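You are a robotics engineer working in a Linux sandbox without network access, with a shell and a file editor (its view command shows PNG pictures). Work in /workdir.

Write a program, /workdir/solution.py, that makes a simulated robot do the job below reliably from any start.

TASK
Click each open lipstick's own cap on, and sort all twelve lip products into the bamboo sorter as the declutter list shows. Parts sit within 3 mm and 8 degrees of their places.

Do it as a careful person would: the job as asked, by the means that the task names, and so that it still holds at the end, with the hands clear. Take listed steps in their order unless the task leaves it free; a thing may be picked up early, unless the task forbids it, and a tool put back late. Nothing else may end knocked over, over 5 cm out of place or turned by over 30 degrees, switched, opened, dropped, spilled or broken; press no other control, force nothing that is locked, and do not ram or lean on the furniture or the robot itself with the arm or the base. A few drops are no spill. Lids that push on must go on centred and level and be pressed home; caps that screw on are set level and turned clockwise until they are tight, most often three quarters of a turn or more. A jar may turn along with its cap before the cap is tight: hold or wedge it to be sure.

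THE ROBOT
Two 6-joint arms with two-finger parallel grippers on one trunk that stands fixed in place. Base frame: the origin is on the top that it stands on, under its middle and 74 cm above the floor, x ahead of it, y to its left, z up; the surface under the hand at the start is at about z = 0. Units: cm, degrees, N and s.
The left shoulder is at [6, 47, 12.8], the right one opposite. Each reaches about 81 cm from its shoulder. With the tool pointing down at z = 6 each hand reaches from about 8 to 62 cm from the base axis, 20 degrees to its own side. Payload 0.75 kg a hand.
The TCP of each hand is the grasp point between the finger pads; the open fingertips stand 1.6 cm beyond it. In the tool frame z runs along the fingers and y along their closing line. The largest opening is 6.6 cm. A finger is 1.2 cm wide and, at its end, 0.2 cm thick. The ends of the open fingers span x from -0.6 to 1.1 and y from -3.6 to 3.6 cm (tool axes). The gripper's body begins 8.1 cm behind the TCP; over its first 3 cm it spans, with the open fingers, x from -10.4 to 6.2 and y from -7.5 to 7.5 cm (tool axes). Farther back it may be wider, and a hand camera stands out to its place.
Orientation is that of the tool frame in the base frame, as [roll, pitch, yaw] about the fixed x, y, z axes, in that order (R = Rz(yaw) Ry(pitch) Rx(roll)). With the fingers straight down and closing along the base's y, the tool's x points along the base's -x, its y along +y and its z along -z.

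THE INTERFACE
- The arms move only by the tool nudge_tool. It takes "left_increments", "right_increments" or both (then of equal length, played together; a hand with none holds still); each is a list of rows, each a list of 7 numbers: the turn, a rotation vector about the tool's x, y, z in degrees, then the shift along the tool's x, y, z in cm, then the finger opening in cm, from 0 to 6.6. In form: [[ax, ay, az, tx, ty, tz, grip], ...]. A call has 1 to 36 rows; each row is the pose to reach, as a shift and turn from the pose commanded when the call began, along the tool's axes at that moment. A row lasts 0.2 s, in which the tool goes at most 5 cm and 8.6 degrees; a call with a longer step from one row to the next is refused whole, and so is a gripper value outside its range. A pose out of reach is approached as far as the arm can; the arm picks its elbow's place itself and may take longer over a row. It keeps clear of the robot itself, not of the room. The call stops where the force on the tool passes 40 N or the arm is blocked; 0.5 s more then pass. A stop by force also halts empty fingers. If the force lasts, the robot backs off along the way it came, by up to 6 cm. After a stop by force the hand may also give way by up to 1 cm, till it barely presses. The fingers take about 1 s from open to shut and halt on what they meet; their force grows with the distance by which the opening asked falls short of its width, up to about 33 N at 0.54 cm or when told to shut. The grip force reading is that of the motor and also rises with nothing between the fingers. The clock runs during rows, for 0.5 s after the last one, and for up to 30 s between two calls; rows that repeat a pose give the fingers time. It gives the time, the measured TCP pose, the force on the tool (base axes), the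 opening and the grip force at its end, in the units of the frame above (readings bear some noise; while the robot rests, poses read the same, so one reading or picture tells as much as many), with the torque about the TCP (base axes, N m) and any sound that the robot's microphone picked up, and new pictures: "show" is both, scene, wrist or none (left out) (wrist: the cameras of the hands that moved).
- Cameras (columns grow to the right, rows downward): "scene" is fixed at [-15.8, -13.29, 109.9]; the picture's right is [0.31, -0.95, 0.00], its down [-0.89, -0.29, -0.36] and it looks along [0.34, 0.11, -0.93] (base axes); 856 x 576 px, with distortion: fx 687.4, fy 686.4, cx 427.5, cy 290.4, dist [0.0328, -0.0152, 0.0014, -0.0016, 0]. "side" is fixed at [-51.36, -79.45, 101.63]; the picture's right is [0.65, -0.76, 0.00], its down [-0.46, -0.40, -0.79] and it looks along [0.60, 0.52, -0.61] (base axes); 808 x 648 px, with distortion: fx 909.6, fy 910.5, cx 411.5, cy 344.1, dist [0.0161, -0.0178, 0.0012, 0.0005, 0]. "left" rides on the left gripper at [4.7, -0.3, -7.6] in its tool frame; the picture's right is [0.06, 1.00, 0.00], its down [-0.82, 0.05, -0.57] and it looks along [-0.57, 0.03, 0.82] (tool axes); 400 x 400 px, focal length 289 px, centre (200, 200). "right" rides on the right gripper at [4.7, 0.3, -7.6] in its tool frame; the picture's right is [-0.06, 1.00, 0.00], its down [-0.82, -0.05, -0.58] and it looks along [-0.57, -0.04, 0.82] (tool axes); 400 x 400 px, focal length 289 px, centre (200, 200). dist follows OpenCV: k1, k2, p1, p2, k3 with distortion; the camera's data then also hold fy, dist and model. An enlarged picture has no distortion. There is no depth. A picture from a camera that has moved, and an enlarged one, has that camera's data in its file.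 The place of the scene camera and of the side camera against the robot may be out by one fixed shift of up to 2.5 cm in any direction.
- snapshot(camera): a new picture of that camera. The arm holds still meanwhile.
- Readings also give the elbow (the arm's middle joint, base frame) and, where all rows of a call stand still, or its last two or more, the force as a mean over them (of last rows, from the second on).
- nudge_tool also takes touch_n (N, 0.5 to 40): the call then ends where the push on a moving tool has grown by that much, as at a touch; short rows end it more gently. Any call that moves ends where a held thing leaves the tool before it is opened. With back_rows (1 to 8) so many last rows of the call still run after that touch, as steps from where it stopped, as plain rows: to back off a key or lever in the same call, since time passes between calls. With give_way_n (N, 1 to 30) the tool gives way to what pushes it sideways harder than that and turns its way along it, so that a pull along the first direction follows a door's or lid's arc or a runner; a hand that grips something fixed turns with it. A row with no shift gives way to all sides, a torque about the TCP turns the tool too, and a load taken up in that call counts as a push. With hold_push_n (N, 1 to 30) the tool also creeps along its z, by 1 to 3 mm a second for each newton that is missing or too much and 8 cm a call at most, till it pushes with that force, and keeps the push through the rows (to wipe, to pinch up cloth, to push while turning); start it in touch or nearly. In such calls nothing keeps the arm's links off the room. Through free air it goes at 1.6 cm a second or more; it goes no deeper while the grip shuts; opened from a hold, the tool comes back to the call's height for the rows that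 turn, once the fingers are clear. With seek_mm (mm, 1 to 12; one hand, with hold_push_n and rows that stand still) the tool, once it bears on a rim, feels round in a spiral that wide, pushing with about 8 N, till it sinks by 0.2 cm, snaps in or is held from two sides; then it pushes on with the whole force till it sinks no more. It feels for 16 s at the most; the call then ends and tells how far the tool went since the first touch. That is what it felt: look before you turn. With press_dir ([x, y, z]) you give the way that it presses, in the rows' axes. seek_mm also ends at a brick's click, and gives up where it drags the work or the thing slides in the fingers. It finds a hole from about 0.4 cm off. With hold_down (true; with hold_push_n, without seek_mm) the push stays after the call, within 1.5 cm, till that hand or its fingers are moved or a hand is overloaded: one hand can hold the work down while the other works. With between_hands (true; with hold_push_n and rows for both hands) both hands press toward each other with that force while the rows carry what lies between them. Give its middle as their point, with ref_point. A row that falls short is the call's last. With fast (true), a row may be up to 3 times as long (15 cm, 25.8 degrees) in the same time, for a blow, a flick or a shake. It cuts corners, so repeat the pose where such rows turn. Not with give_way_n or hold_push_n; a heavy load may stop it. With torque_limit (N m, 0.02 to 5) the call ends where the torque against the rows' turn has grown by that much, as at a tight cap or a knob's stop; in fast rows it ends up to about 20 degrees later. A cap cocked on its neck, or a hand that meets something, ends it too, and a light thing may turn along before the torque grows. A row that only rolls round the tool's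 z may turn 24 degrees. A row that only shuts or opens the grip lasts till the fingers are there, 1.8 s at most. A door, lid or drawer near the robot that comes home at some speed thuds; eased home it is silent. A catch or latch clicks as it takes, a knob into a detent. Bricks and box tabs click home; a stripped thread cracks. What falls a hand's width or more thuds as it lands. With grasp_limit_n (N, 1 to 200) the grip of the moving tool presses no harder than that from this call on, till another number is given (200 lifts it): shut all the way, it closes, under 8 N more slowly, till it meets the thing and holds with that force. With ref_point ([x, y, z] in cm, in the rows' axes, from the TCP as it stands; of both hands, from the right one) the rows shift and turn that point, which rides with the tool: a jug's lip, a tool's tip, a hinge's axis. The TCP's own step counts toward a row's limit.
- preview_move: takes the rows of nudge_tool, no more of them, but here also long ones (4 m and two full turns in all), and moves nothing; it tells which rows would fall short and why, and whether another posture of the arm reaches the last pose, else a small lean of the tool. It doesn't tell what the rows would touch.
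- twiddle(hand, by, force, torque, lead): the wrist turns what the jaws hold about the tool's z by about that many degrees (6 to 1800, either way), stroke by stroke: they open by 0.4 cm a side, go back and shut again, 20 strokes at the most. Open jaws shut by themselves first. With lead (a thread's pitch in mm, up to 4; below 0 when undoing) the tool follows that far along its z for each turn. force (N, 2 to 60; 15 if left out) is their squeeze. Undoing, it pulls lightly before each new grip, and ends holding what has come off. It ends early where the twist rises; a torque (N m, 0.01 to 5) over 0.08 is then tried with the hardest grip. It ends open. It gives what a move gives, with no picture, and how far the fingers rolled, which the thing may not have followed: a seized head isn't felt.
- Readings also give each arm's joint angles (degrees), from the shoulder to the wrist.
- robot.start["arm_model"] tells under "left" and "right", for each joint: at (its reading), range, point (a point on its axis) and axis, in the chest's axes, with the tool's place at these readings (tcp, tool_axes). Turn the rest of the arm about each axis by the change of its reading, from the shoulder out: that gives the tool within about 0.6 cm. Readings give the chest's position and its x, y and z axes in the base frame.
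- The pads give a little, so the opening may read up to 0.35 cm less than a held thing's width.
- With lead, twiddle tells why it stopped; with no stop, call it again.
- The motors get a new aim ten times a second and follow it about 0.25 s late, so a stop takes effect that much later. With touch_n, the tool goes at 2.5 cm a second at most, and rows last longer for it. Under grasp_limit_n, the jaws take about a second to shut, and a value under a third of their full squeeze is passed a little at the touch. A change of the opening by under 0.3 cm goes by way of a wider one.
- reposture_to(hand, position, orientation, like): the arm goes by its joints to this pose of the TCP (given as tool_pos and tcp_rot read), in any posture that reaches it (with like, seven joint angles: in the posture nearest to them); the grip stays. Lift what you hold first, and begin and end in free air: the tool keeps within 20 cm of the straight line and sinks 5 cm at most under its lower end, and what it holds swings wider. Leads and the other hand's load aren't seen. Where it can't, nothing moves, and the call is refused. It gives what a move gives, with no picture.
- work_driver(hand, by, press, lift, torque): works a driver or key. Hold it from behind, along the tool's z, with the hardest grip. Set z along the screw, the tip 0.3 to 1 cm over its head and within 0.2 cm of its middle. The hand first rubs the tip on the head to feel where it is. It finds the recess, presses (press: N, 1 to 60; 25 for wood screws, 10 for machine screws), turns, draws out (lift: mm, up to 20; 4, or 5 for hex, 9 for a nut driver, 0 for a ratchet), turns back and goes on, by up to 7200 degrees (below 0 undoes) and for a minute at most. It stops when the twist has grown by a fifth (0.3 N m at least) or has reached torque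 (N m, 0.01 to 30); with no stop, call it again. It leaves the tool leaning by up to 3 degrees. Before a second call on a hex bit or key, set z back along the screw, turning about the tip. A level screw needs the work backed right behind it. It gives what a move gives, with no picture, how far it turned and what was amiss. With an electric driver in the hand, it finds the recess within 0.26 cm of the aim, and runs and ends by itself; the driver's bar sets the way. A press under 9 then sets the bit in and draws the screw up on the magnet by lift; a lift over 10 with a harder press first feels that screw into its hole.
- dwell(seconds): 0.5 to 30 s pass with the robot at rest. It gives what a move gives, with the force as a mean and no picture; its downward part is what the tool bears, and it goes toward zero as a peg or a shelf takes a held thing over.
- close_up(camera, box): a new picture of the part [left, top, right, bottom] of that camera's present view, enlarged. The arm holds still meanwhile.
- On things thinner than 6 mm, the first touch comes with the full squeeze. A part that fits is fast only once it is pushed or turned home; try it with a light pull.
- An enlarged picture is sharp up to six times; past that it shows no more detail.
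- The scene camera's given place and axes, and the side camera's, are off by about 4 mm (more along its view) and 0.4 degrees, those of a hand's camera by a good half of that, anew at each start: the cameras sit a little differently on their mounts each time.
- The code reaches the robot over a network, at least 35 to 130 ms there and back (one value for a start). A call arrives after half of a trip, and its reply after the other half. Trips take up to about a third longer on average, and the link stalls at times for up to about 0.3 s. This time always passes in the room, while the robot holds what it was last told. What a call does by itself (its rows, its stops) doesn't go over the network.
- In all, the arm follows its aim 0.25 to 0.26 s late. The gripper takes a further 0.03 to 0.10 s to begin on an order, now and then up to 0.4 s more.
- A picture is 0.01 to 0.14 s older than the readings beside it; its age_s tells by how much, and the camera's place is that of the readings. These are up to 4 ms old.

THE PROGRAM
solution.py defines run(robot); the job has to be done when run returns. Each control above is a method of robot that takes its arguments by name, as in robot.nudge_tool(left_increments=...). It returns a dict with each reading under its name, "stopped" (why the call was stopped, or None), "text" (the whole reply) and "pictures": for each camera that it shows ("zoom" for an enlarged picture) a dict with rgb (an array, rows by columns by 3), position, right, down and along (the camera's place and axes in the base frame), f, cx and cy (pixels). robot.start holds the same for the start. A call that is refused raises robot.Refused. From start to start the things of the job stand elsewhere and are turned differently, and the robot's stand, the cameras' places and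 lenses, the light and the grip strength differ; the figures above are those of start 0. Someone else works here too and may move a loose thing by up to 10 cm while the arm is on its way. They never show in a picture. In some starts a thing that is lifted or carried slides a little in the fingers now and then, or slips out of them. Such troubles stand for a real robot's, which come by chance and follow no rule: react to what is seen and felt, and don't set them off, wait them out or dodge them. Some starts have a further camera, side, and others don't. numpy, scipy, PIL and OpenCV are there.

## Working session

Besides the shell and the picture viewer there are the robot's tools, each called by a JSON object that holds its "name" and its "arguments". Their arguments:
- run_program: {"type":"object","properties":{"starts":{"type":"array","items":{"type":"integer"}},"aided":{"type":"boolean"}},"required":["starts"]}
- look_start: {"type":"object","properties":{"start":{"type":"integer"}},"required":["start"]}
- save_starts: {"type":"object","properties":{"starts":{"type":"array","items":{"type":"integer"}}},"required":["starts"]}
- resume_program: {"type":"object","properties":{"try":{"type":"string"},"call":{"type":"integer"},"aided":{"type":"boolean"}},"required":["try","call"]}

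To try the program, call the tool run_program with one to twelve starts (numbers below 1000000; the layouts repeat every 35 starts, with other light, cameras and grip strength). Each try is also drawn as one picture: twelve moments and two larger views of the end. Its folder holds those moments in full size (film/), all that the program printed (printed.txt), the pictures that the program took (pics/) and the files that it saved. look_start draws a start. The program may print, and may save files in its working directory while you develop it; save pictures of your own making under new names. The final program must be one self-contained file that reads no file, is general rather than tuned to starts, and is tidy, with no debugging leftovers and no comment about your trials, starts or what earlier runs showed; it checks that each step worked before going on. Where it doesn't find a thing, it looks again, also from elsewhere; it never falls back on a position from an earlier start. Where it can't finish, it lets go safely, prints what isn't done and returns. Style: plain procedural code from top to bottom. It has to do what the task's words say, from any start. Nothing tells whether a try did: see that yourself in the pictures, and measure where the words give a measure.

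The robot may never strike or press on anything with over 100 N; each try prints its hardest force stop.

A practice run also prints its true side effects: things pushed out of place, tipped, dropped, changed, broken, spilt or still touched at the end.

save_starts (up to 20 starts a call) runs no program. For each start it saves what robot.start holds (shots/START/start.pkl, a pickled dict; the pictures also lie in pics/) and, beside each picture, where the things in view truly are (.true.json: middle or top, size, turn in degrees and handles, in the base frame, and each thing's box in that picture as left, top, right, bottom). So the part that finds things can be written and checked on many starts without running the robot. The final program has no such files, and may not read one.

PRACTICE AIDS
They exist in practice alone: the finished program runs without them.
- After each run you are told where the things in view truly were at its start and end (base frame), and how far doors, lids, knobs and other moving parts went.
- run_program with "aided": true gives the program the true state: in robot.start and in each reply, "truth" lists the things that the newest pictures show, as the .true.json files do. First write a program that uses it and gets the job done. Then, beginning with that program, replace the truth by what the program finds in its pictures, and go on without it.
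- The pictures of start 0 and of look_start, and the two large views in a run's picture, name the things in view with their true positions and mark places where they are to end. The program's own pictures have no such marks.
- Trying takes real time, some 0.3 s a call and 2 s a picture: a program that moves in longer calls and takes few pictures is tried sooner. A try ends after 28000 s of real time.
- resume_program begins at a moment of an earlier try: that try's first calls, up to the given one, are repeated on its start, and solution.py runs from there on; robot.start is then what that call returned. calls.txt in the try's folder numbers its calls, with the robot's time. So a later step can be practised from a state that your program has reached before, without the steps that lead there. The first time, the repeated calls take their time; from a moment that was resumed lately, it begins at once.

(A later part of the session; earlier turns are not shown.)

```bash
cd /workdir && sed -n 1,420p solution.py
```

```text
"""Caps six lipsticks and sorts twelve lip products into the bamboo sorter, as the declutter list shows.

The scene camera finds the fixtures, the list's colours and the things. Each arm is calibrated against the
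sorter with its own camera, which then guides every grip and every placing. A step that does not work out
raises a Setback, after which the table is looked at anew and the work goes on from what is seen.
"""
import functools
import itertools

import cv2
import numpy as np
from scipy.optimize import least_squares
from scipy.spatial.transform import Rotation

# ---------------------------------------------------------------------------
# Geometry and kinematics
# ---------------------------------------------------------------------------

DEG = np.pi / 180
UP = np.array([0.0, 0.0, 1.0])
CORNERS = np.array(list(itertools.product((-1, 1), repeat=3)))
SIDES = ('left', 'right')
SHOULDER = {'left': np.array([6.0, 47.0, 12.8]), 'right': np.array([6.0, -47.0, 12.8])}
UPPER_ARM, UPPER_ARM_BEND, FOREARM, HAND = np.hypot(6, 30), np.arctan2(6, 30), 30.0, 20.0
FLANGE = np.array([[0, 0, 1], [0, 1, 0], [-1, 0, 0.0]])
OPEN = 6.6
inv = np.linalg.inv
norm = np.linalg.norm

W = {}  # all that is known of the robot and the table during a run


def other_side(side):
    return SIDES[side == 'left']


def rx(a):
    return np.array([[1, 0, 0], [0, np.cos(a), -np.sin(a)], [0, np.sin(a), np.cos(a)]])


def ry(a):
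    return np.array([[np.cos(a), 0, np.sin(a)], [0, 1, 0], [-np.sin(a), 0, np.cos(a)]])


def rz(a):
    return np.array([[np.cos(a), -np.sin(a), 0], [np.sin(a), np.cos(a), 0], [0, 0, 1]])


def unit(v):
    return v / (norm(v, axis=-1, keepdims=True) + 1e-12)


def azimuth(v):
    return np.arctan2(v[1], v[0]) / DEG


def pose(turn, place):
    T = np.eye(4)
    T[:3, :3], T[:3, 3] = turn, place
    return T


def flat(x, y, yaw, z=0.0):
    return pose(rz(yaw * DEG), [x, y, z])


def twist(x):
    """Pose from a rotation vector in degrees and a shift."""
    return pose(cv2.Rodrigues(np.asarray(x[:3], float) * DEG)[0], x[3:6])


def untwist(T):
    return np.r_[Rotation.from_matrix(T[:3, :3]).as_rotvec(degrees=True), T[:3, 3]]


def shifted(T, shift):
    return pose(T[:3, :3], T[:3, 3] + shift)


def carry(T, points):
    return np.asarray(points) @ T[:3, :3].T + T[:3, 3]


def tool_pose(place, heading, tilt):
    """Fingers down, leaning by tilt toward the heading; the hand camera looks that way too."""
    return pose(rz(heading * DEG) @ ry(-tilt * DEG) @ np.diag([-1.0, 1, -1]), place)


def arm_points(side, q):
    """Elbow, wrist and the forearm's axes."""
    upper = rz(q[0]) @ ry(q[1])
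    elbow = SHOULDER[side] + upper @ [6, 0, 30]
    fore = upper @ ry(q[2] - np.pi / 2)
    return elbow, elbow + FOREARM * fore[:, 0], fore


def forward(side, q):
    _, wrist, fore = arm_points(side, q)
    turn = fore @ rx(q[3]) @ ry(q[4]) @ rx(q[5])
    return pose(turn @ FLANGE, wrist + HAND * turn[:, 0])


def inverse(side, T):
    """Joint angles, elbow up and wrist unflipped; a stretched arm if T is too far away."""
    turn = T[:3, :3] @ FLANGE.T
    wrist = T[:3, 3] - HAND * turn[:, 0] - SHOULDER[side]
    waist, radius, span = np.arctan2(wrist[1], wrist[0]), np.hypot(*wrist[:2]), norm(wrist)
    cosine = (span ** 2 + UPPER_ARM ** 2 - FOREARM ** 2) / (2 * span * UPPER_ARM)
    upper = np.arctan2(wrist[2], radius) + np.arccos(min(cosine, 1))
    fore = np.arctan2(wrist[2] - UPPER_ARM * np.sin(upper), radius - UPPER_ARM * np.cos(upper))
    shoulder = np.pi / 2 - upper - UPPER_ARM_BEND
    M = (rz(waist) @ ry(-fore)).T @ turn
    return np.array([waist, shoulder, np.pi / 2 - shoulder - fore, np.arctan2(M[1, 0], -M[2, 0]),
                     np.arccos(np.clip(M[0, 0], -1, 1)), np.arctan2(M[0, 1], M[0, 2])])


def gravity_load(q):
    """The weight's moment about each joint, in units of about its largest value."""
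    elbow = (ry(q[1]) @ [6, 0, 30])[0]
    fore = ry(q[1] + q[2] - np.pi / 2)
    rolled = fore @ rx(q[3])
    hand = (rolled @ ry(q[4]))[:, 0]
    moment = np.array([-hand[1], hand[0], 0])
    outer = 1.35 * FOREARM * fore[0, 0] + 8 * hand[0]
    return np.array([0, (2.1 * elbow + outer) / 70, outer / 40, moment @ fore[:, 0], moment @ rolled[:, 1], 0])


def joint_error(q, calibration):
    """True joint angles less the ones read: zero offsets and bending under weight."""
    return (calibration[:6] + calibration[6:12] * gravity_load(q)) * DEG


def foot_error(side, calibration):
    """How the arm's foot is tilted and shifted against the table."""
    foot = flat(*SHOULDER[side][:2], 0)
    return foot @ twist([*calibration[21:], 0, *calibration[18:21]]) @ inv(foot)


def true_pose(side, read, calibration=None):
    q = inverse(side, read)
    calibration = W['calibration'][side] if calibration is None else calibration
    return foot_error(side, calibration) @ forward(side, q + joint_error(q, calibration)) @ inv(forward(side, q)) @ read


def joints_for(side, T):
    """The joint readings at which the tool truly is at T."""
    q = inverse(side, inv(foot_error(side, W['calibration'][side])) @ T)
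    return q - joint_error(q, W['calibration'][side])


# ---------------------------------------------------------------------------
# Moving
# ---------------------------------------------------------------------------

class Setback(Exception):
    """A step did not work out."""


def call(name, **arguments):
    """Calls the robot and keeps the readings of its reply."""
    reply = remember(getattr(W['robot'], name)(**arguments))
    W['clicks'] += any(sound in str(reply.get('heard')) for sound in ('snap', 'click'))
    return reply


def remember(reply):
    for side in SIDES:
        if side + '_tool_pos' in reply:
            turn = Rotation.from_euler('xyz', reply[side + '_tcp_rot'], degrees=True).as_matrix()
            W['read'][side] = pose(turn, reply[side + '_tool_pos'])
            W['width'][side] = reply[side + '_gripper_width']
    return reply


def tool(side):
    return true_pose(side, W['read'][side])


def joints(side):
    return inverse(side, W['read'][side])


def sag(q):
    """How far the joints hang below their command."""
    return (gravity_load(q) * [0, 0.72, 0, 0.5, 0.5, 0] + [0, 0, 0.05, 0, 0, 0]) * DEG


def friction(q):
    """How far the joints trail behind their command."""
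    return np.array([0.17, 0.1 + 0.6 * abs(gravity_load(q)[1]), 0.45, 0.2, 0.3, 0.3]) * DEG


def downward(side, q):
    """The way that each joint turns as the tool goes down; the waist, which does not turn, counts as going left."""
    return np.r_[1, np.where(inverse(side, shifted(forward(side, q), -UP)) >= q, 1, -1)[1:]]


def play(side, aims, step=4.5, hold=1, **options):
    """Commands the tool through these poses, as the arm reads them, and returns the last reply."""
    path, last = [], W['aim'][side]
    for aim in aims:
        change = untwist(inv(last) @ aim)
        count = int(np.ceil(max(norm(change[:3]) / 7.5, norm(change[3:]) / step, 1e-6)))
        path += [last @ twist(change * (i + 1) / count) for i in range(count)]
        last = aim
    path += [last] * hold
    for first in range(0, len(path), 36):
        part = path[first:first + 36]
        rows = [[*untwist(inv(W['aim'][side]) @ T).tolist(), W['opening'][side]] for T in part]
        reply = call('nudge_tool', **{side + '_increments': rows}, **options)
        W['aim'][side] = part[-1]
        behind = untwist(inv(W['read'][side]) @ part[-1])
        if reply['stopped']:
            W['aim'].update(W['read'])
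            raise Setback(reply['stopped'])
        astray = norm(behind[:3]) > 7 or norm(behind[3:]) > 4.5
        if astray or any('out of reach' in key for key in reply):  # the call has ended at the row that fell short
            anchor(side)
        if astray:
            raise Setback(f'the {side} arm did not follow')
    return reply


def anchor(side):
    """Makes the commanded pose known, by ordering the arm to stay where it is."""
    q = joints(side)
    aim = forward(side, q - sag(q))
    angles = Rotation.from_matrix(aim[:3, :3]).as_euler('xyz', degrees=True)
    try:
        call('reposture_to', hand=side, position=aim[:3, 3].tolist(), orientation=angles.tolist())
    except W['robot'].Refused:
        aim = W['read'][side]
    W['aim'][side] = aim


def set_opening(side, opening, **options):
    W['opening'][side] = float(np.clip(opening, 0, OPEN))
    return play(side, [W['aim'][side]], **options)


def straight(start, end, step=1.5):
    """Poses along a straight line, without the first."""
    change = untwist(inv(start) @ end)
    count = int(np.ceil(max(norm(change[:3]) / 5, norm(change[3:]) / step, 1e-6)))
    return [start @ twist(change * (i + 1) / count) for i in range(count)]


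def joint_path(side, stations):
    """Joint readings, one to a row, that lead the tool from where it is through these true poses."""
    path = [joints(side)]
    for T in stations:
        start, change = path[-1], joints_for(side, T) - path[-1]
        count = int(np.ceil(max((np.abs(change) / DEG / [3, 3, 4, 6, 6, 6.5]).max(), 1e-6)))
        path += [start + change * (i + 1) / count for i in range(count)]


def swing(side, stations):
    """Goes through true tool poses, with the command leading by the joints' sag and friction."""
    path = joint_path(side, stations)
    lead = inverse(side, W['aim'][side]) - path[0]
    direction, aims = np.clip((lead + sag(path[0])) / friction(path[0]), -1, 1), []
    for last, q in zip(path, path[1:]):
        direction = np.clip(direction + (q - last) / (0.08 * DEG), -1, 1)
        aims.append(forward(side, q - sag(q) + friction(q) * direction))
    return play(side, aims)


def lift(side, height):
    swing(side, [within_reach(side, T) for T in straight(tool(side), shifted(tool(side), height * UP), 0.8)])


def offset_from(side, point, goal):
    """From a point that rides on the tool to its goal."""
    return goal - carry(tool(side), point)


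def sink(side, point, goal, depth):
    """One step down, which also leans back toward the goal if the point has drifted."""
    aside = offset_from(side, point, goal) * [1, 1, 0]
    shift = unit(aside) * np.clip(0.7 * (norm(aside) - 0.08), 0, 0.15) - depth * UP
    return play(side, [shifted(W['aim'][side], shift)], step=0.6, hold=0)


def close_in(side, point, goal, tolerance):
    """Brings a point that rides on the tool to the goal. Tells whether it got within about the tolerance.

    The joints stick when they reverse. So every try backs off and comes in from above along the same
    line, without turning the tool, which leaves them all ready to go on straight down.
    """
    q = joints(side)
    run_up = arm_points(side, q - downward(side, q) * (2 * friction(q) + 0.35 * DEG))[1] - arm_points(side, q)[1]
    for attempt in range(7):
        offset = offset_from(side, point, goal)
        if attempt and norm(offset[:2]) < tolerance * (1 + 0.15 * (attempt - 1)) and abs(offset[2]) < 0.25:
            return True
        aim = shifted(W['aim'][side], offset * (1 if norm(offset) > 0.2 else 0.7))
        play(side, [shifted(aim, share * run_up) for share in (1, 0.9, 0.45, 0.17, 0.05, 0)], hold=0)
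    return norm(offset_from(side, point, goal)[:2]) < 0.25


# ---------------------------------------------------------------------------
# Pictures and the fitting of outlines to them
# ---------------------------------------------------------------------------

def given_pose(picture):
    axes = np.c_[picture['right'], picture['down'], picture['along']]
    return pose(Rotation.from_matrix(axes).as_matrix(), picture['position'])


def make_view(rgb, camera_pose, f, cx, cy):
    """A pinhole picture. 'log' is its logarithm, in which shade is only an offset."""
    return {'rgb': rgb, 'log': np.log(rgb.astype(np.float32) + 6), 'pose': camera_pose, 'f': f,
            'centre': np.array([cx - 0.5, cy - 0.5]), 'hidden': np.zeros(rgb.shape[:2], bool),
            'scale': f * max(-camera_pose[2, 2], 0.3) / camera_pose[2, 3]}  # about so many pixels per cm on the table


def project(view, points):
    local = (points - view['pose'][:3, 3]) @ view['pose'][:3, :3]
    return view['f'] * local[..., :2] / np.maximum(local[..., 2:], 0.1) + view['centre']


def sight_line(view, pixel):
    xy = (np.asarray(pixel) - view['centre']) / view['f']
    return np.concatenate([xy, np.ones_like(xy[..., :1])], -1) @ view['pose'][:3, :3].T


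def at_height(view, pixel, z):
    line = sight_line(view, pixel)
    return view['pose'][:3, 3] + line * (z - view['pose'][2, 3]) / line[..., 2:]


def pixels_per_cm(view, point):
    return view['f'] / max((point - view['pose'][:3, 3]) @ view['pose'][:3, 2], 1.0)


def sample(image, pixels):
    """Bilinear lookup, zero outside of the image; the last axis holds the channels."""
    count = pixels.size // 2
    padded = np.zeros((count // 1024 + 1, 1024, 2), np.float32)
    padded.reshape(-1, 2)[:count] = pixels.reshape(-1, 2)
    values = cv2.remap(image, padded, None, cv2.INTER_LINEAR)
    values = values.reshape(padded.size // 2, -1)
    return values[:count].reshape(*pixels.shape[:-1], values.shape[1])


def in_sight(view, pixels):
    height, width = view['hidden'].shape
    column = np.clip(pixels[..., 0], 0, width - 1).astype(int)
    row = np.clip(pixels[..., 1], 0, height - 1).astype(int)
    return ((pixels > 2) & (pixels < [width - 3, height - 3])).all(-1) & ~view['hidden'][row, column]


def paint(image, pixels, value):
    cv2.fillConvexPoly(image, cv2.convexHull(np.clip(pixels, -9000, 9000).astype(np.int32)), value)


def gradients(view):
    if 'gradients' not in view:
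        smooth = cv2.GaussianBlur(view['log'], (0, 0), 0.9)
        view['gradients'] = [cv2.Sobel(smooth, cv2.CV_32F, dx, 1 - dx, scale=1 / 8) for dx in (1, 0)]
    return view['gradients']


def edge_field(view, blur):
    """Edge directions as doubled angles, with a strength that saturates, spread over blur pixels."""
    gx, gy = gradients(view)
    field = np.dstack([(gx * gx - gy * gy).sum(2), (2 * gx * gy).sum(2)])
    field /= norm(field, axis=2, keepdims=True) + 0.035 ** 2
    field[view['hidden']] = 0
    return cv2.GaussianBlur(field, (0, 0), blur) * max(1.0, 0.7 * blur)


def drawn(view, outline):
    """Pixels and unit normals of an outline, given as rows of a point and its tangent."""
    pixels = project(view, outline[..., :3])
    along = unit(project(view, outline[..., :3] + 0.01 * outline[..., 3:6]) - pixels)
    return pixels, np.stack([along[..., 1], -along[..., 0]], -1)


def edge_support(field, pixels, normals):
    seen = sample(field, pixels)
    nx, ny = normals[..., 0], normals[..., 1]
    return seen[..., 0] * (nx * nx - ny * ny) + seen[..., 1] * 2 * nx * ny


def slide_onto_edges(view, outline, span):
    """The shift across the line of sight, of up to span, that brings the outline onto the most edges."""
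    scale = pixels_per_cm(view, outline[:, :3].mean(0))
    blur = max(1.5, span * scale / 16)
    steps = np.arange(-16, 17) * span / 16
    shifts = np.stack(np.meshgrid(steps, steps), -1).reshape(-1, 2)
    pixels, normals = drawn(view, outline[::1 + len(outline) // 250])
    support = edge_support(edge_field(view, blur), pixels + scale * shifts[:, None], normals).mean(1)
    return view['pose'][:3, :2] @ shifts[(support * (1 - 0.15 * (norm(shifts, axis=1) / span) ** 2)).argmax()]


def fit_edges(view, draw, spread, reaches):
    """Moves the outline draw(x) onto the nearest edges, from x = 0 with a prior of that spread.

    Returns x, the share of the visible outline that lies on an edge, the number of visible
    points and the information matrix of x.
    """
    gx, gy = gradients(view)
    x, prior = np.zeros(len(spread)), np.diag(1 / np.asarray(spread, float) ** 2)
    for reach in reaches:
        pixels, normals = draw(x)
        seen = in_sight(view, pixels)
        if seen.sum() < 8:
            return x, 0.0, 0, prior
        pixels, normals = pixels[seen], normals[seen]
        slope = np.stack([((draw(x + 1e-3 * step)[0][seen] - pixels) * normals).sum(1) * 1e3
                          for step in np.eye(len(x))], 1)
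        steps = np.linspace(-reach, reach, 33)
        probes = pixels[:, None] + steps[:, None] * normals[:, None]
        dx, dy, nx, ny = sample(gx, probes), sample(gy, probes), normals[:, None, :1], normals[:, None, 1:]
        across = norm(dx * nx + dy * ny, axis=2) - 0.7 * norm(dx * ny - dy * nx, axis=2)
        across *= in_sight(view, probes)
        peaks = np.zeros_like(across)
        peaks[:, 1:-1] = across[:, 1:-1] * (across[:, 1:-1] >= np.maximum(across[:, :-2], across[:, 2:]))
```

```bash
cd /workdir && sed -n 420,860p solution.py
```

```text
        peaks[:, 1:-1] = across[:, 1:-1] * (across[:, 1:-1] >= np.maximum(across[:, :-2], across[:, 2:]))
        best = (np.sqrt(np.maximum(peaks, 0)) * np.exp(-(steps / reach) ** 2)).argmax(1)
        offset, strength = steps[best], np.clip(peaks[np.arange(len(best)), best] / 0.04, 0, 1)
        change = np.zeros(len(x))
        for scale in (1.0, 0.5, 0.3, 0.25, 0.25):
            weight = strength / (1 + ((offset - slope @ change) / (scale * reach)) ** 2)
            information = slope.T @ (weight[:, None] * slope) + prior
            change = np.linalg.solve(information, slope.T @ (weight * offset) - prior @ x)
        x = x + change
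    on_edge = (np.abs(offset - slope @ change) < 0.5 * reaches[-1]) & (strength > 0.3)
    return x, on_edge.mean(), len(offset), information


def circle(centre, radius, count):
    angle = np.linspace(0, 2 * np.pi, count, endpoint=False)
    c, s, zero = np.cos(angle), np.sin(angle), np.zeros(count)
    return np.c_[centre + radius * np.c_[c, s, zero], -s, c, zero]


def segment(a, b, step):
    a, b = np.asarray(a, float), np.asarray(b, float)
    count = max(2, int(norm(b - a) / step))
    return np.c_[a + np.outer((np.arange(count) + 0.5) / count, b - a), np.tile(unit(b - a), (count, 1))]


def rectangle(centre, half_x, half_y, step):
    corners = np.asarray(centre) + np.array([[1, -1, 0], [1, 1, 0], [-1, 1, 0], [-1, -1, 0]]) * [half_x, half_y, 0]
    return np.vstack([segment(corners[i - 1], corners[i], step) for i in range(4)])


def placed(T, outline):
    return np.c_[carry(T, outline[:, :3]), outline[:, 3:6] @ T[:3, :3].T]


# ---------------------------------------------------------------------------
# The sorter, the rack, the tray and the list
# ---------------------------------------------------------------------------

SORTER_TOP, RACK_TOP, RACK_FLOOR, TRAY_RIM, TRAY_FLOOR = 3.0, 2.2, 0.7, 1.4, 0.4
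FOOTPRINT = {'sorter': (8.2, 19.5), 'rack': (7.5, 9.0), 'tray': (8.9, 9.9)}  # half sizes
TABLE = np.array([[-2, -1.3], [39, 59]])  # its middle and half size, from the sorter
SECTION_NAMES = ('KEEP', 'MAYBE', 'GIVE AWAY')
PRODUCT_NAMES = {'slim': 'slim lipstick', 'wide': 'wide lipstick', 'pot': 'balm pot', 'gloss': 'gloss'}
SECTIONS = (12.8, 0.0, -12.8)  # along the sorter's y
HOLLOW_FLOOR = {'slim': 0.8, 'wide': 0.8, 'pot': 2.1, 'gloss': 2.35}
HOLLOWS = {'slim': (5.6, 3.0), 'wide': (5.6, -3.0), 'pot': (0.7, 0.0), 'gloss': (-3.8, 0.0)}
MOUTH = {'slim': 0.82, 'wide': 1.12, 'pot': 1.97}
RACK_HOLES = [((u, v), 'slim' if size == 's' else 'wide')
              for u, row in ((5.2, 'swsw'), (0, 'wssw'), (-5.2, 'swws'))
              for v, size in zip((6.9, 2.3, -2.3, -6.9), row)]
SHEET = pose(ry(-60 * DEG), [0, 0, 0])  # x up the sheet, y to its left, from the middle of its foot
SHEET_CORNERS = CORNERS * [15.1, 21.2, 0] + [14.85, 0, 0]
COLUMNS = (13.7, 0.0, -13.7)
ICONS = {'slim': (20.8, 4.05, (0.7, 0.25)), 'wide': (15.3, 4.05, (0.6, 0.5)),  # a coloured patch: up, left, half size
         'pot': (9.45, 4.05, (0.3, 1.0)), 'gloss': (3.65, 4.9, (0.25, 0.7))}


def sorter_outline(step):
    parts = [rectangle([0, 0, SORTER_TOP], 8.2, 19.5, 2 * step)]
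    for middle in SECTIONS:
        for kind, radius in MOUTH.items():
            u, v = HOLLOWS[kind]
            parts.append(circle([u, middle + v, SORTER_TOP], radius, int(10 * radius / step)))
        parts.append(rectangle([HOLLOWS['gloss'][0], middle, SORTER_TOP], 1.0, 4.8, step))
        parts.append(rectangle([-6.68, middle, SORTER_TOP], 1.09, 5.92, step))
    for v in (6.5, 6.3, -6.3, -6.5):
        parts.append(segment([8, v, SORTER_TOP], [-8, v, SORTER_TOP], step))
    return np.vstack(parts)


def rack_outline(step):
    holes = [circle([u, v, RACK_TOP], MOUTH[kind], int(10 * MOUTH[kind] / step)) for (u, v), kind in RACK_HOLES]
    return np.vstack(holes + [rectangle([0, 0, RACK_TOP], 7.5, 9.0, step)])


def tray_outline(step):
    return rectangle([0, 0, TRAY_RIM], 8.9, 9.9, step / 2)


def list_outline(step):
    parts = [rectangle([14.85, 0, 0], 14.85, 21, step)]
    for middle in COLUMNS:
        parts += [rectangle([13.3, middle, 0], 12.6, 6.5, step),
                  segment([22.7, middle - 6.5, 0], [22.7, middle + 6.5, 0], step),
                  rectangle([19.7, middle + 4.05, 0], 2.35, 0.55, step / 2),
                  rectangle([14.3, middle + 4.05, 0], 2.1, 0.87, step / 2),
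                  rectangle([9.4, middle + 4.05, 0], 0.72, 1.55, step / 2),
                  rectangle([3.65, middle + 4.05, 0], 0.6, 2.2, step / 2)]
    return placed(SHEET, np.vstack(parts))


def base_plate_outline(eye):
    """The outer edges of the arms' octagonal base plates, as seen from the eye."""
    parts = []
    for side, angle in itertools.product(SIDES, range(-135, 136, 45)):
        out, along = rz(angle * DEG)[:, 0], rz(angle * DEG)[:, 1]
        middle = SHOULDER[side] * [1, 1, 0] + 10.2 * out
        middle[2] = 0 if (eye - middle) @ out > 0 else 0.85
        parts.append(segment(middle - 3.8 * along, middle + 3.8 * along, 0.4))
    return np.vstack(parts)


FIXTURES = {  # outline, and the stretch of x, y and yaw in which to search
    'sorter': (sorter_outline, (18, 48), (-14, 18), (-30, 30)),
    'rack': (rack_outline, (20, 50), (20, 52), (-180, 180)),
    'tray': (tray_outline, (18, 52), (-46, -14), (-90, 90)),
    'list': (list_outline, (34, 62), (-18, 16), (-24, 24)),
}


def search_fixture(view, name):
    """The fixture's pose on the table, and the share of its outline that the picture bears out."""
    outline, xs, ys, yaws = FIXTURES[name]
    grid = np.stack(np.meshgrid(np.arange(*xs, 0.5), np.arange(*ys, 0.5), 0), -1).reshape(-1, 1, 3)
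    middle = grid.mean((0, 1))
    scale = pixels_per_cm(view, middle)
    field, coarse, found = edge_field(view, 0.25 * scale), outline(2.0), []
    camera = view['pose'][:3, :3]
    local_grid = (grid @ camera).astype(np.float32)
    for yaw in np.arange(*yaws, 3.0 if name == 'rack' else 2.0):
        turned = placed(flat(0, 0, yaw), coarse)
        normals = drawn(view, placed(pose(np.eye(3), middle), turned))[1].astype(np.float32)
        local = local_grid + ((turned[:, :3] - view['pose'][:3, 3]) @ camera).astype(np.float32)
        pixels = np.stack([local[..., i] / local[..., 2] * float(view['f']) + float(view['centre'][i])
                           for i in (0, 1)], -1)
        scores = edge_support(field, pixels, normals).mean(1)
        found.append((scores.max(), *grid[scores.argmax(), 0, :2], yaw))
    fits = [fit_fixture(view, name, flat(*start[1:]), 0.6 * scale) for start in sorted(found)[-4:]]
    return max(fits, key=lambda fit: fit[1])


def fit_fixture(view, name, start, reach):
    outline = FIXTURES[name][0](0.5)

    def moved(x):
        return start @ flat(*x)

    x, share, count, _ = fit_edges(view, lambda x: drawn(view, placed(moved(x), outline)), [2, 2, 5],
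                                   np.geomspace(max(reach, 2.5), 2.5, 5))
    return moved(x), share * min(1, count / (0.5 * len(outline)))


def fit_camera(view, outline, spread, reach):
    """The camera's pose from a known outline, with the share on edges, count and information."""
    def draw(x):
        return drawn(dict(view, pose=view['pose'] @ twist(x)), outline)

    x, share, count, information = fit_edges(view, draw, spread, np.geomspace(reach, 2, 6))
    return view['pose'] @ twist(x), share, count, information


# ---------------------------------------------------------------------------
# The shapes of the things
# ---------------------------------------------------------------------------

# Round things from the foot up: height, radius, and whether the stretch above has the thing's colour.
PROFILES = {
    'open slim': [(0, 0.695, 1), (4.22, 0.695, 0), (4.4, 0.695, 0), (4.4, 0.52, 0),
                  (7.38, 0.52, 0), (7.38, 0.47, 1), (8.03, 0.27, 1)],
    'open wide': [(0, 0.985, 1), (3.17, 0.985, 0), (3.35, 0.985, 0), (3.35, 0.765, 0),
                  (6.0, 0.765, 0), (6.0, 0.72, 1), (6.55, 0.45, 1)],
    'slim cap': [(0, 0.695, 1), (4.13, 0.695, 1)],
    'wide cap': [(0, 0.99, 1), (3.72, 0.99, 1)],
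    'slim': [(0, 0.695, 1), (4.25, 0.695, 0), (4.55, 0.695, 1), (8.7, 0.695, 1)],
    'wide': [(0, 0.985, 1), (3.25, 0.985, 0), (3.55, 0.99, 1), (7.3, 0.99, 1)],
    'pot': [(0, 1.815, 0), (1.15, 1.815, 1), (2.22, 1.81, 1)],
}
GLOSS = np.array([4.56, 0.82, 0.82])  # half of its size; it lies along x, cap first
HEIGHT = {'open slim': 8.3, 'open wide': 6.8, 'slim cap': 4.2, 'wide cap': 3.8,
          'slim': 8.8, 'wide': 7.4, 'pot': 2.4, 'gloss': 1.7}
MARK = {'slim cap': 0.35, 'wide cap': 0.35, 'slim': 4.83, 'wide': 3.25}  # the height of a line that tells the ends apart
CAP_SEAT = {'open slim': 4.58, 'open wide': 3.6}


def radius(shape):
    return GLOSS[1] if shape == 'gloss' else PROFILES[shape][0][1]


def middle(shape, T):
    return carry(T, UP * HEIGHT[shape] / 2)


def bounds(shape, T, margin=0.0):
    """The corners of a box round the thing."""
    half = np.array([GLOSS[0] if shape == 'gloss' else radius(shape), radius(shape), HEIGHT[shape] / 2])
    return carry(T, CORNERS * (half + margin) + UP * half[2])


def overshoot(*excesses):
    """The signed distance from a box or cylinder, given how far points exceed each of its limits."""
    outside = np.sqrt(sum(np.maximum(excess, 0) ** 2 for excess in excesses))
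    return outside + np.minimum(functools.reduce(np.maximum, excesses), 0)


def box_distance(points, half):
    return overshoot(*(np.abs(points[..., i]) - half[i] for i in range(3)))


def distance(shape, points):
    """From points in the thing's frame to its surface; below zero inside."""
    if shape == 'gloss':
        return box_distance(points - UP * GLOSS[2], GLOSS)
    heights, radii, _ = zip(*PROFILES[shape])
    x, y, z = np.moveaxis(points, -1, 0)
    return overshoot(np.sqrt(x * x + y * y) - np.interp(z, heights, radii), np.abs(z - heights[-1] / 2) - heights[-1] / 2)


def round_edges(profile, eye, step):
    parts = [circle([0, 0, z], r, int(6.3 * r / step) + 4) for z, r, _ in profile]
    for (z0, r0, _), (z1, r1, _) in zip(profile, profile[1:]):
        cosine = (r0 + (r1 - r0) / max(z1 - z0, 1e-6) * (eye[2] - z0)) / norm(eye[:2])
        if z1 - z0 > 0.3 and abs(cosine) < 0.98:
            for sign in (1, -1):
                out = rz(azimuth(eye) * DEG + sign * np.arccos(cosine))[:, 0]
                parts.append(segment(r0 * out + z0 * UP, r1 * out + z1 * UP, step))
    return np.vstack(parts)


def gloss_edges(step):
    corners = CORNERS * GLOSS + UP * GLOSS[2]
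    joint = corners[4:] * [0, 1, 1] + [1.25, 0, 0]
    return np.vstack([segment(a, b, step if a[0] == b[0] else 2 * step) for group in (corners, joint)
                      for a, b in itertools.combinations(group, 2) if (a != b).sum() == 1])


def outline_of(shape, T, eye, step):
    """The edges of a thing at T that the eye sees, less those that are sunk in a hollow."""
    local_eye = carry(inv(T), eye)
    edges = gloss_edges(step) if shape == 'gloss' else round_edges(PROFILES[shape], local_eye, step)
    rays = edges[:, None, :3] + unit(local_eye - edges[:, None, :3]) * np.geomspace(0.08, 10, 24)[:, None]
    edges = edges[distance(shape, rays).min(1) > -0.012]
    if shape == 'gloss':  # the liquid shows through its clear body
        edges = np.vstack([edges, rectangle([-1.62, 0, 1.48], 2.65, 0.67, 1.5 * step)])
    edges = placed(T, edges)
    return edges[edges[:, 2] > ground(T[:3, 3]) - 0.3] if sunk(T) else edges


def patches_of(shape, T, eye):
    """Points that the eye should see in the thing's colour, and points on or round it that it should not."""
    centre, local_eye = UP * HEIGHT[shape] / 2, carry(inv(T), eye)
    size = norm(bounds(shape, np.eye(4))[0] - centre) + 0.6
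    across = np.linalg.svd((centre - local_eye)[None])[2][1:]
    steps = np.arange(-size, size, 0.33)
    plane = centre + np.stack(np.meshgrid(steps, steps), -1).reshape(-1, 2) @ across
    plane = plane[distance(shape, plane[:, None] + unit(plane - local_eye)[:, None] * steps[::3, None]).min(1) < 0.8]
    rays = plane[:, None] + unit(plane - local_eye)[:, None] * np.arange(-size, size, 0.2)[:, None]
    gaps = distance(shape, rays)
    least, each = gaps.min(1), np.arange(len(rays))
    points = rays[each, np.where(least < 0, (gaps < 0).argmax(1), gaps.argmin(1))]
    profile = PROFILES.get(shape, [(0, 0, 1)])
    stretch = np.maximum(np.searchsorted([ring[0] for ring in profile], points[:, 2]) - 1, 0)
    coloured = np.array([ring[2] for ring in profile], bool)[stretch]
    points = carry(T, points)
    shown = points[:, 2] > (ground(T[:3, 3]) if sunk(T) else -9)
    inside = shown & (least < -0.1)
    return points[inside & coloured], points[inside & ~coloured | shown & (least > 0.15) & (least < 0.5)]


def ground(points):
    """The height of the table, or of the fixture that stands there."""
    height = np.zeros(np.shape(points)[:-1])
    for name, top in (('tray', TRAY_FLOOR), ('rack', RACK_TOP), ('sorter', SORTER_TOP)):
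        over = (np.abs(carry(inv(W[name]), points)[..., :2]) < FOOTPRINT[name]).all(-1)
        height = np.where(over, top, height)
    return height


def sunk(T):
    return upright(T) and T[2, 3] < ground(T[:3, 3]) - 0.45


def upright(T):
    return T[2, 2] > 0.8


# ---------------------------------------------------------------------------
# Cameras and their calibration
# ---------------------------------------------------------------------------

CALIBRATION_SPREAD = np.array([1.5, 1.5, 1.5, 2.5, 2.5, 1.5,  # joint offsets
                               0.01, 0.7, 0.7, 0.5, 0.7, 0.01,  # bending
                               0.25, 0.25, 0.25, 0.2, 0.2, 0.2,  # the camera on its mount
                               0.2, 0.2, 0.03, 0.5, 0.5])  # the foot's shift and tilt


def camera_on_tool(side, calibration=None):
    return W['mount'][side] @ twist((W['calibration'][side] if calibration is None else calibration)[12:18])


def hand_view(side, around=None):
    """A picture from the hand's camera, enlarged to the given points if there are any."""
    if around is None:
        picture = call('snapshot', camera=side)['pictures'][side]
    else:
        pixels = project({'pose': tool(side) @ camera_on_tool(side), **W['lens'][side]}, np.asarray(around)).clip(0, 400)
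        size = np.clip(np.ptp(pixels, axis=0).max(), 67, 400)
        corner = np.clip((pixels.min(0) + pixels.max(0) - size) / 2, 0, 400 - size)
        picture = call('close_up', camera=side, box=[int(v) for v in (*corner, *(corner + size))])['pictures']['zoom']
    view = make_view(picture['rgb'], tool(side) @ camera_on_tool(side), picture['f'], picture['cx'], picture['cy'])
    view.update(camera=side, read=W['read'][side], tool=tool(side))
    if around is not None:
        view['scale'] = pixels_per_cm(view, np.mean(around, 0))
    for sign, (near, far) in itertools.product((1, -1), ((1.65, -1), (-1, -4.5))):
        finger = np.vstack([finger_section(z, W['width'][side]) for z in (near, far)]) * [1, sign, 1]
        hide(view, carry(view['tool'], finger))
    return view


def hide(view, points):
    """Marks the part of the picture that a body with these corners covers."""
    paint(view['hidden'].view(np.uint8), project(view, points), 1)


def scene_view(around=None, detail=34):
    """A picture from the scene camera. Round given points it is pieced together at detail pixels per cm."""
    lens = {'pose': W['scene_pose'], **W['lens']['scene']}
    size = lens['size']
    if around is None:
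        picture = call('close_up', camera='scene', box=[0, 0, *size.tolist()])['pictures']['zoom']
        return dict(make_view(picture['rgb'], lens['pose'], picture['f'], picture['cx'], picture['cy']), camera='scene')
    pixels = np.clip(project(lens, np.asarray(around, float)), 0, size)
    low, high = pixels.min(0), pixels.max(0)
    zoom = np.clip(detail / pixels_per_cm(lens, np.mean(around, 0)), 1, 6)
    counts = np.maximum(1, np.ceil((high - low) * zoom / size - 0.15)).astype(int)
    cell = (high - low) / counts
    f, centre = lens['f'] * zoom, (lens['centre'] - low) * zoom
    rgb = np.zeros((*np.ceil((high - low) * zoom).astype(int)[::-1], 3), np.uint8)
    covered = np.zeros(rgb.shape[:2], bool)
    for index in itertools.product(*map(range, counts)):
        box = np.clip([low + cell * index - 5, low + cell * (np.array(index) + 1) + 5], 0, size)
        picture = call('close_up', camera='scene', box=box.round().astype(int).ravel().tolist())['pictures']['zoom']
        k = f / picture['f']
        affine = np.c_[k * np.eye(2), centre - 0.5 - k * (np.array([picture['cx'], picture['cy']]) - 0.5)]
        inside = cv2.warpAffine(np.full(picture['rgb'].shape[:2], 255, np.uint8), affine, rgb.shape[1::-1]) == 255
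        rgb[inside] = cv2.warpAffine(picture['rgb'], affine, rgb.shape[1::-1], flags=cv2.INTER_CUBIC,
                                     borderMode=cv2.BORDER_REPLICATE)[inside]
        covered |= inside
    return dict(make_view(rgb, lens['pose'], f, *centre), camera='scene', hidden=~covered)


def place_scene_camera(view, sorter):
    """Fits the scene camera to the base plates and the sorter together; returns the poses of camera and sorter."""
    plates, outline = base_plate_outline(view['pose'][:3, 3]), sorter_outline(0.5)
    scale = pixels_per_cm(view, sorter[:3, 3])
    steps = np.arange(-3.5, 3.6, 0.25)
    shifts = np.stack(np.meshgrid(steps, steps, 0), -1).reshape(-1, 1, 3)
    support = edge_support(edge_field(view, 0.2 * scale), project(view, plates[:, :3] - shifts), drawn(view, plates)[1])
    shift = shifts[support.mean(1).argmax(), 0]
    camera, sorter = shifted(view['pose'], shift), shifted(sorter, shift)

    def draw(x):
        return drawn(dict(view, pose=camera @ twist(x[:6])), np.vstack([plates, placed(sorter @ flat(*x[6:]), outline)]))

    x = fit_edges(view, draw, [0.4] * 3 + [2] * 6, np.geomspace(max(0.9 * scale, 3), 2, 8))[0]
    return camera @ twist(x[:6]), sorter @ flat(*x[6:])


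def find_hand_camera(view, outline, span):
    """Searches turns of the camera of up to span degrees for the outline, then fits its pose."""
    field, sparse = edge_field(view, 2.5), outline[::3]
    angles = np.arange(-span, span + 0.1, 0.7)
    turns = Rotation.from_rotvec([[a, b, 0] for a in angles for b in angles], degrees=True).as_matrix()
    found = []
    for roll, nearer in itertools.product(np.linspace(-span, span, 7) * 0.6, np.linspace(-span, span, 3) / 8):
        camera = view['pose'] @ twist([0, 0, roll, 0, 0, nearer])
        pixels, normals = drawn(dict(view, pose=camera), sparse)
        near = (np.abs(pixels - 200) < 260).all(1)
        local = carry(inv(camera), sparse[near, :3]) @ turns
        pixels = view['f'] * local[..., :2] / local[..., 2:] + view['centre']
        scores = edge_support(field, pixels, normals[near]).sum(1)
        found.append((scores.max(), camera @ pose(turns[scores.argmax()], 0)))
    starts = sorted(found, key=lambda item: item[0])[-2:]
    gradients(view)
    fits = [fit_camera(dict(view, pose=start), outline, [5, 5, 5, 3, 3, 3], 7) for _, start in starts]
    return max(fits, key=lambda fit: fit[1] * fit[2])


def finger_outline(opening):
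    """The fingers' edges that stand out against the table, in the tool's frame."""
    tip, corner = np.array([-0.14, opening / 2, 1.6]), np.array([0.83, opening / 2, 1.6])
    edges = np.vstack([segment(tip, corner, 0.04), segment(tip, tip + [-1.31, 0.36, -3.6], 0.1),
                       segment(corner + [0, 0.2, 0], corner + [0.53, 1.33, -2.6], 0.1)])
    return np.vstack([edges, edges * [1, -1, 1, 1, -1, 1]])


def add_sighting(side, read, camera, information):
    """Notes where a hand's camera was found: in the room at these readings or, without any, on the tool."""
    noise = inv(information) + np.diag([0.15, 0.15, 0.1, 0.04, 0.04, 0.04]) ** 2
    W['sightings'][side].append((read, camera, np.linalg.cholesky(inv(noise)).T))

    def residuals(calibration):
        out = [calibration / CALIBRATION_SPREAD]
        for read, camera, weight in W['sightings'][side]:
            carrier = np.eye(4) if read is None else true_pose(side, read, calibration)
            out.append(weight @ untwist(inv(camera) @ carrier @ camera_on_tool(side, calibration)))
        return np.concatenate(out)

    W['calibration'][side] = least_squares(residuals, W['calibration'][side], loss='soft_l1', f_scale=2.5, max_nfev=6).x


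def sight_fingers(view):
    side, outline = view['camera'], finger_outline(W['width'][view['camera']])
    view = dict(view, pose=camera_on_tool(side), hidden=np.zeros_like(view['hidden']))
    view['pose'] = shifted(view['pose'], -slide_onto_edges(view, outline, 0.6))
    camera, share, _, information = fit_camera(view, outline, [0.4, 0.4, 0.4, 0.3, 0.3, 0.3], 8)
    if share > 0.5:
        add_sighting(side, None, camera, information / 4)


def sight_fixture(view, name, span):
    """Adds what a hand's picture shows of a fixture to the calibration. Tells whether it was found."""
    camera, share, count, information = find_hand_camera(view, placed(W[name], FIXTURES[name][0](0.4)), span)
    found = share > 0.55 and count > 120
    if found:
        add_sighting(view['camera'], view['read'], camera, information / (1 if name == 'sorter' else 4))
    return found


# ---------------------------------------------------------------------------
# Finding the things
# ---------------------------------------------------------------------------

CLEAR, FAINT = 0.6, 0.3  # likeness


def list_colours(view):
    """The paper's colour, and that of each icon which the picture shows, by section and kind."""
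    def pixels(points):
        return project(view, carry(W['list'] @ SHEET, points))

    blank = pixels([[up, column + 5.8, 0] for up in range(5, 22) for column in COLUMNS])
    spread, icons = np.stack(np.meshgrid(*[np.linspace(-1, 1, 5)] * 2, 0), -1).reshape(-1, 3), {}
    for (section, column), (kind, (up, left, half)) in itertools.product(enumerate(COLUMNS), ICONS.items()):
        patch = pixels(spread * [*half, 0] + [up, column + left, 0])
        if in_sight(view, patch).all():
            icons[section, kind] = np.median(sample(view['rgb'], patch), 0)
    return np.median(sample(view['rgb'], blank[in_sight(view, blank)]), 0), icons


def list_by_hand(section, kind):
    """A picture of an icon on the list from a hand's camera."""
```

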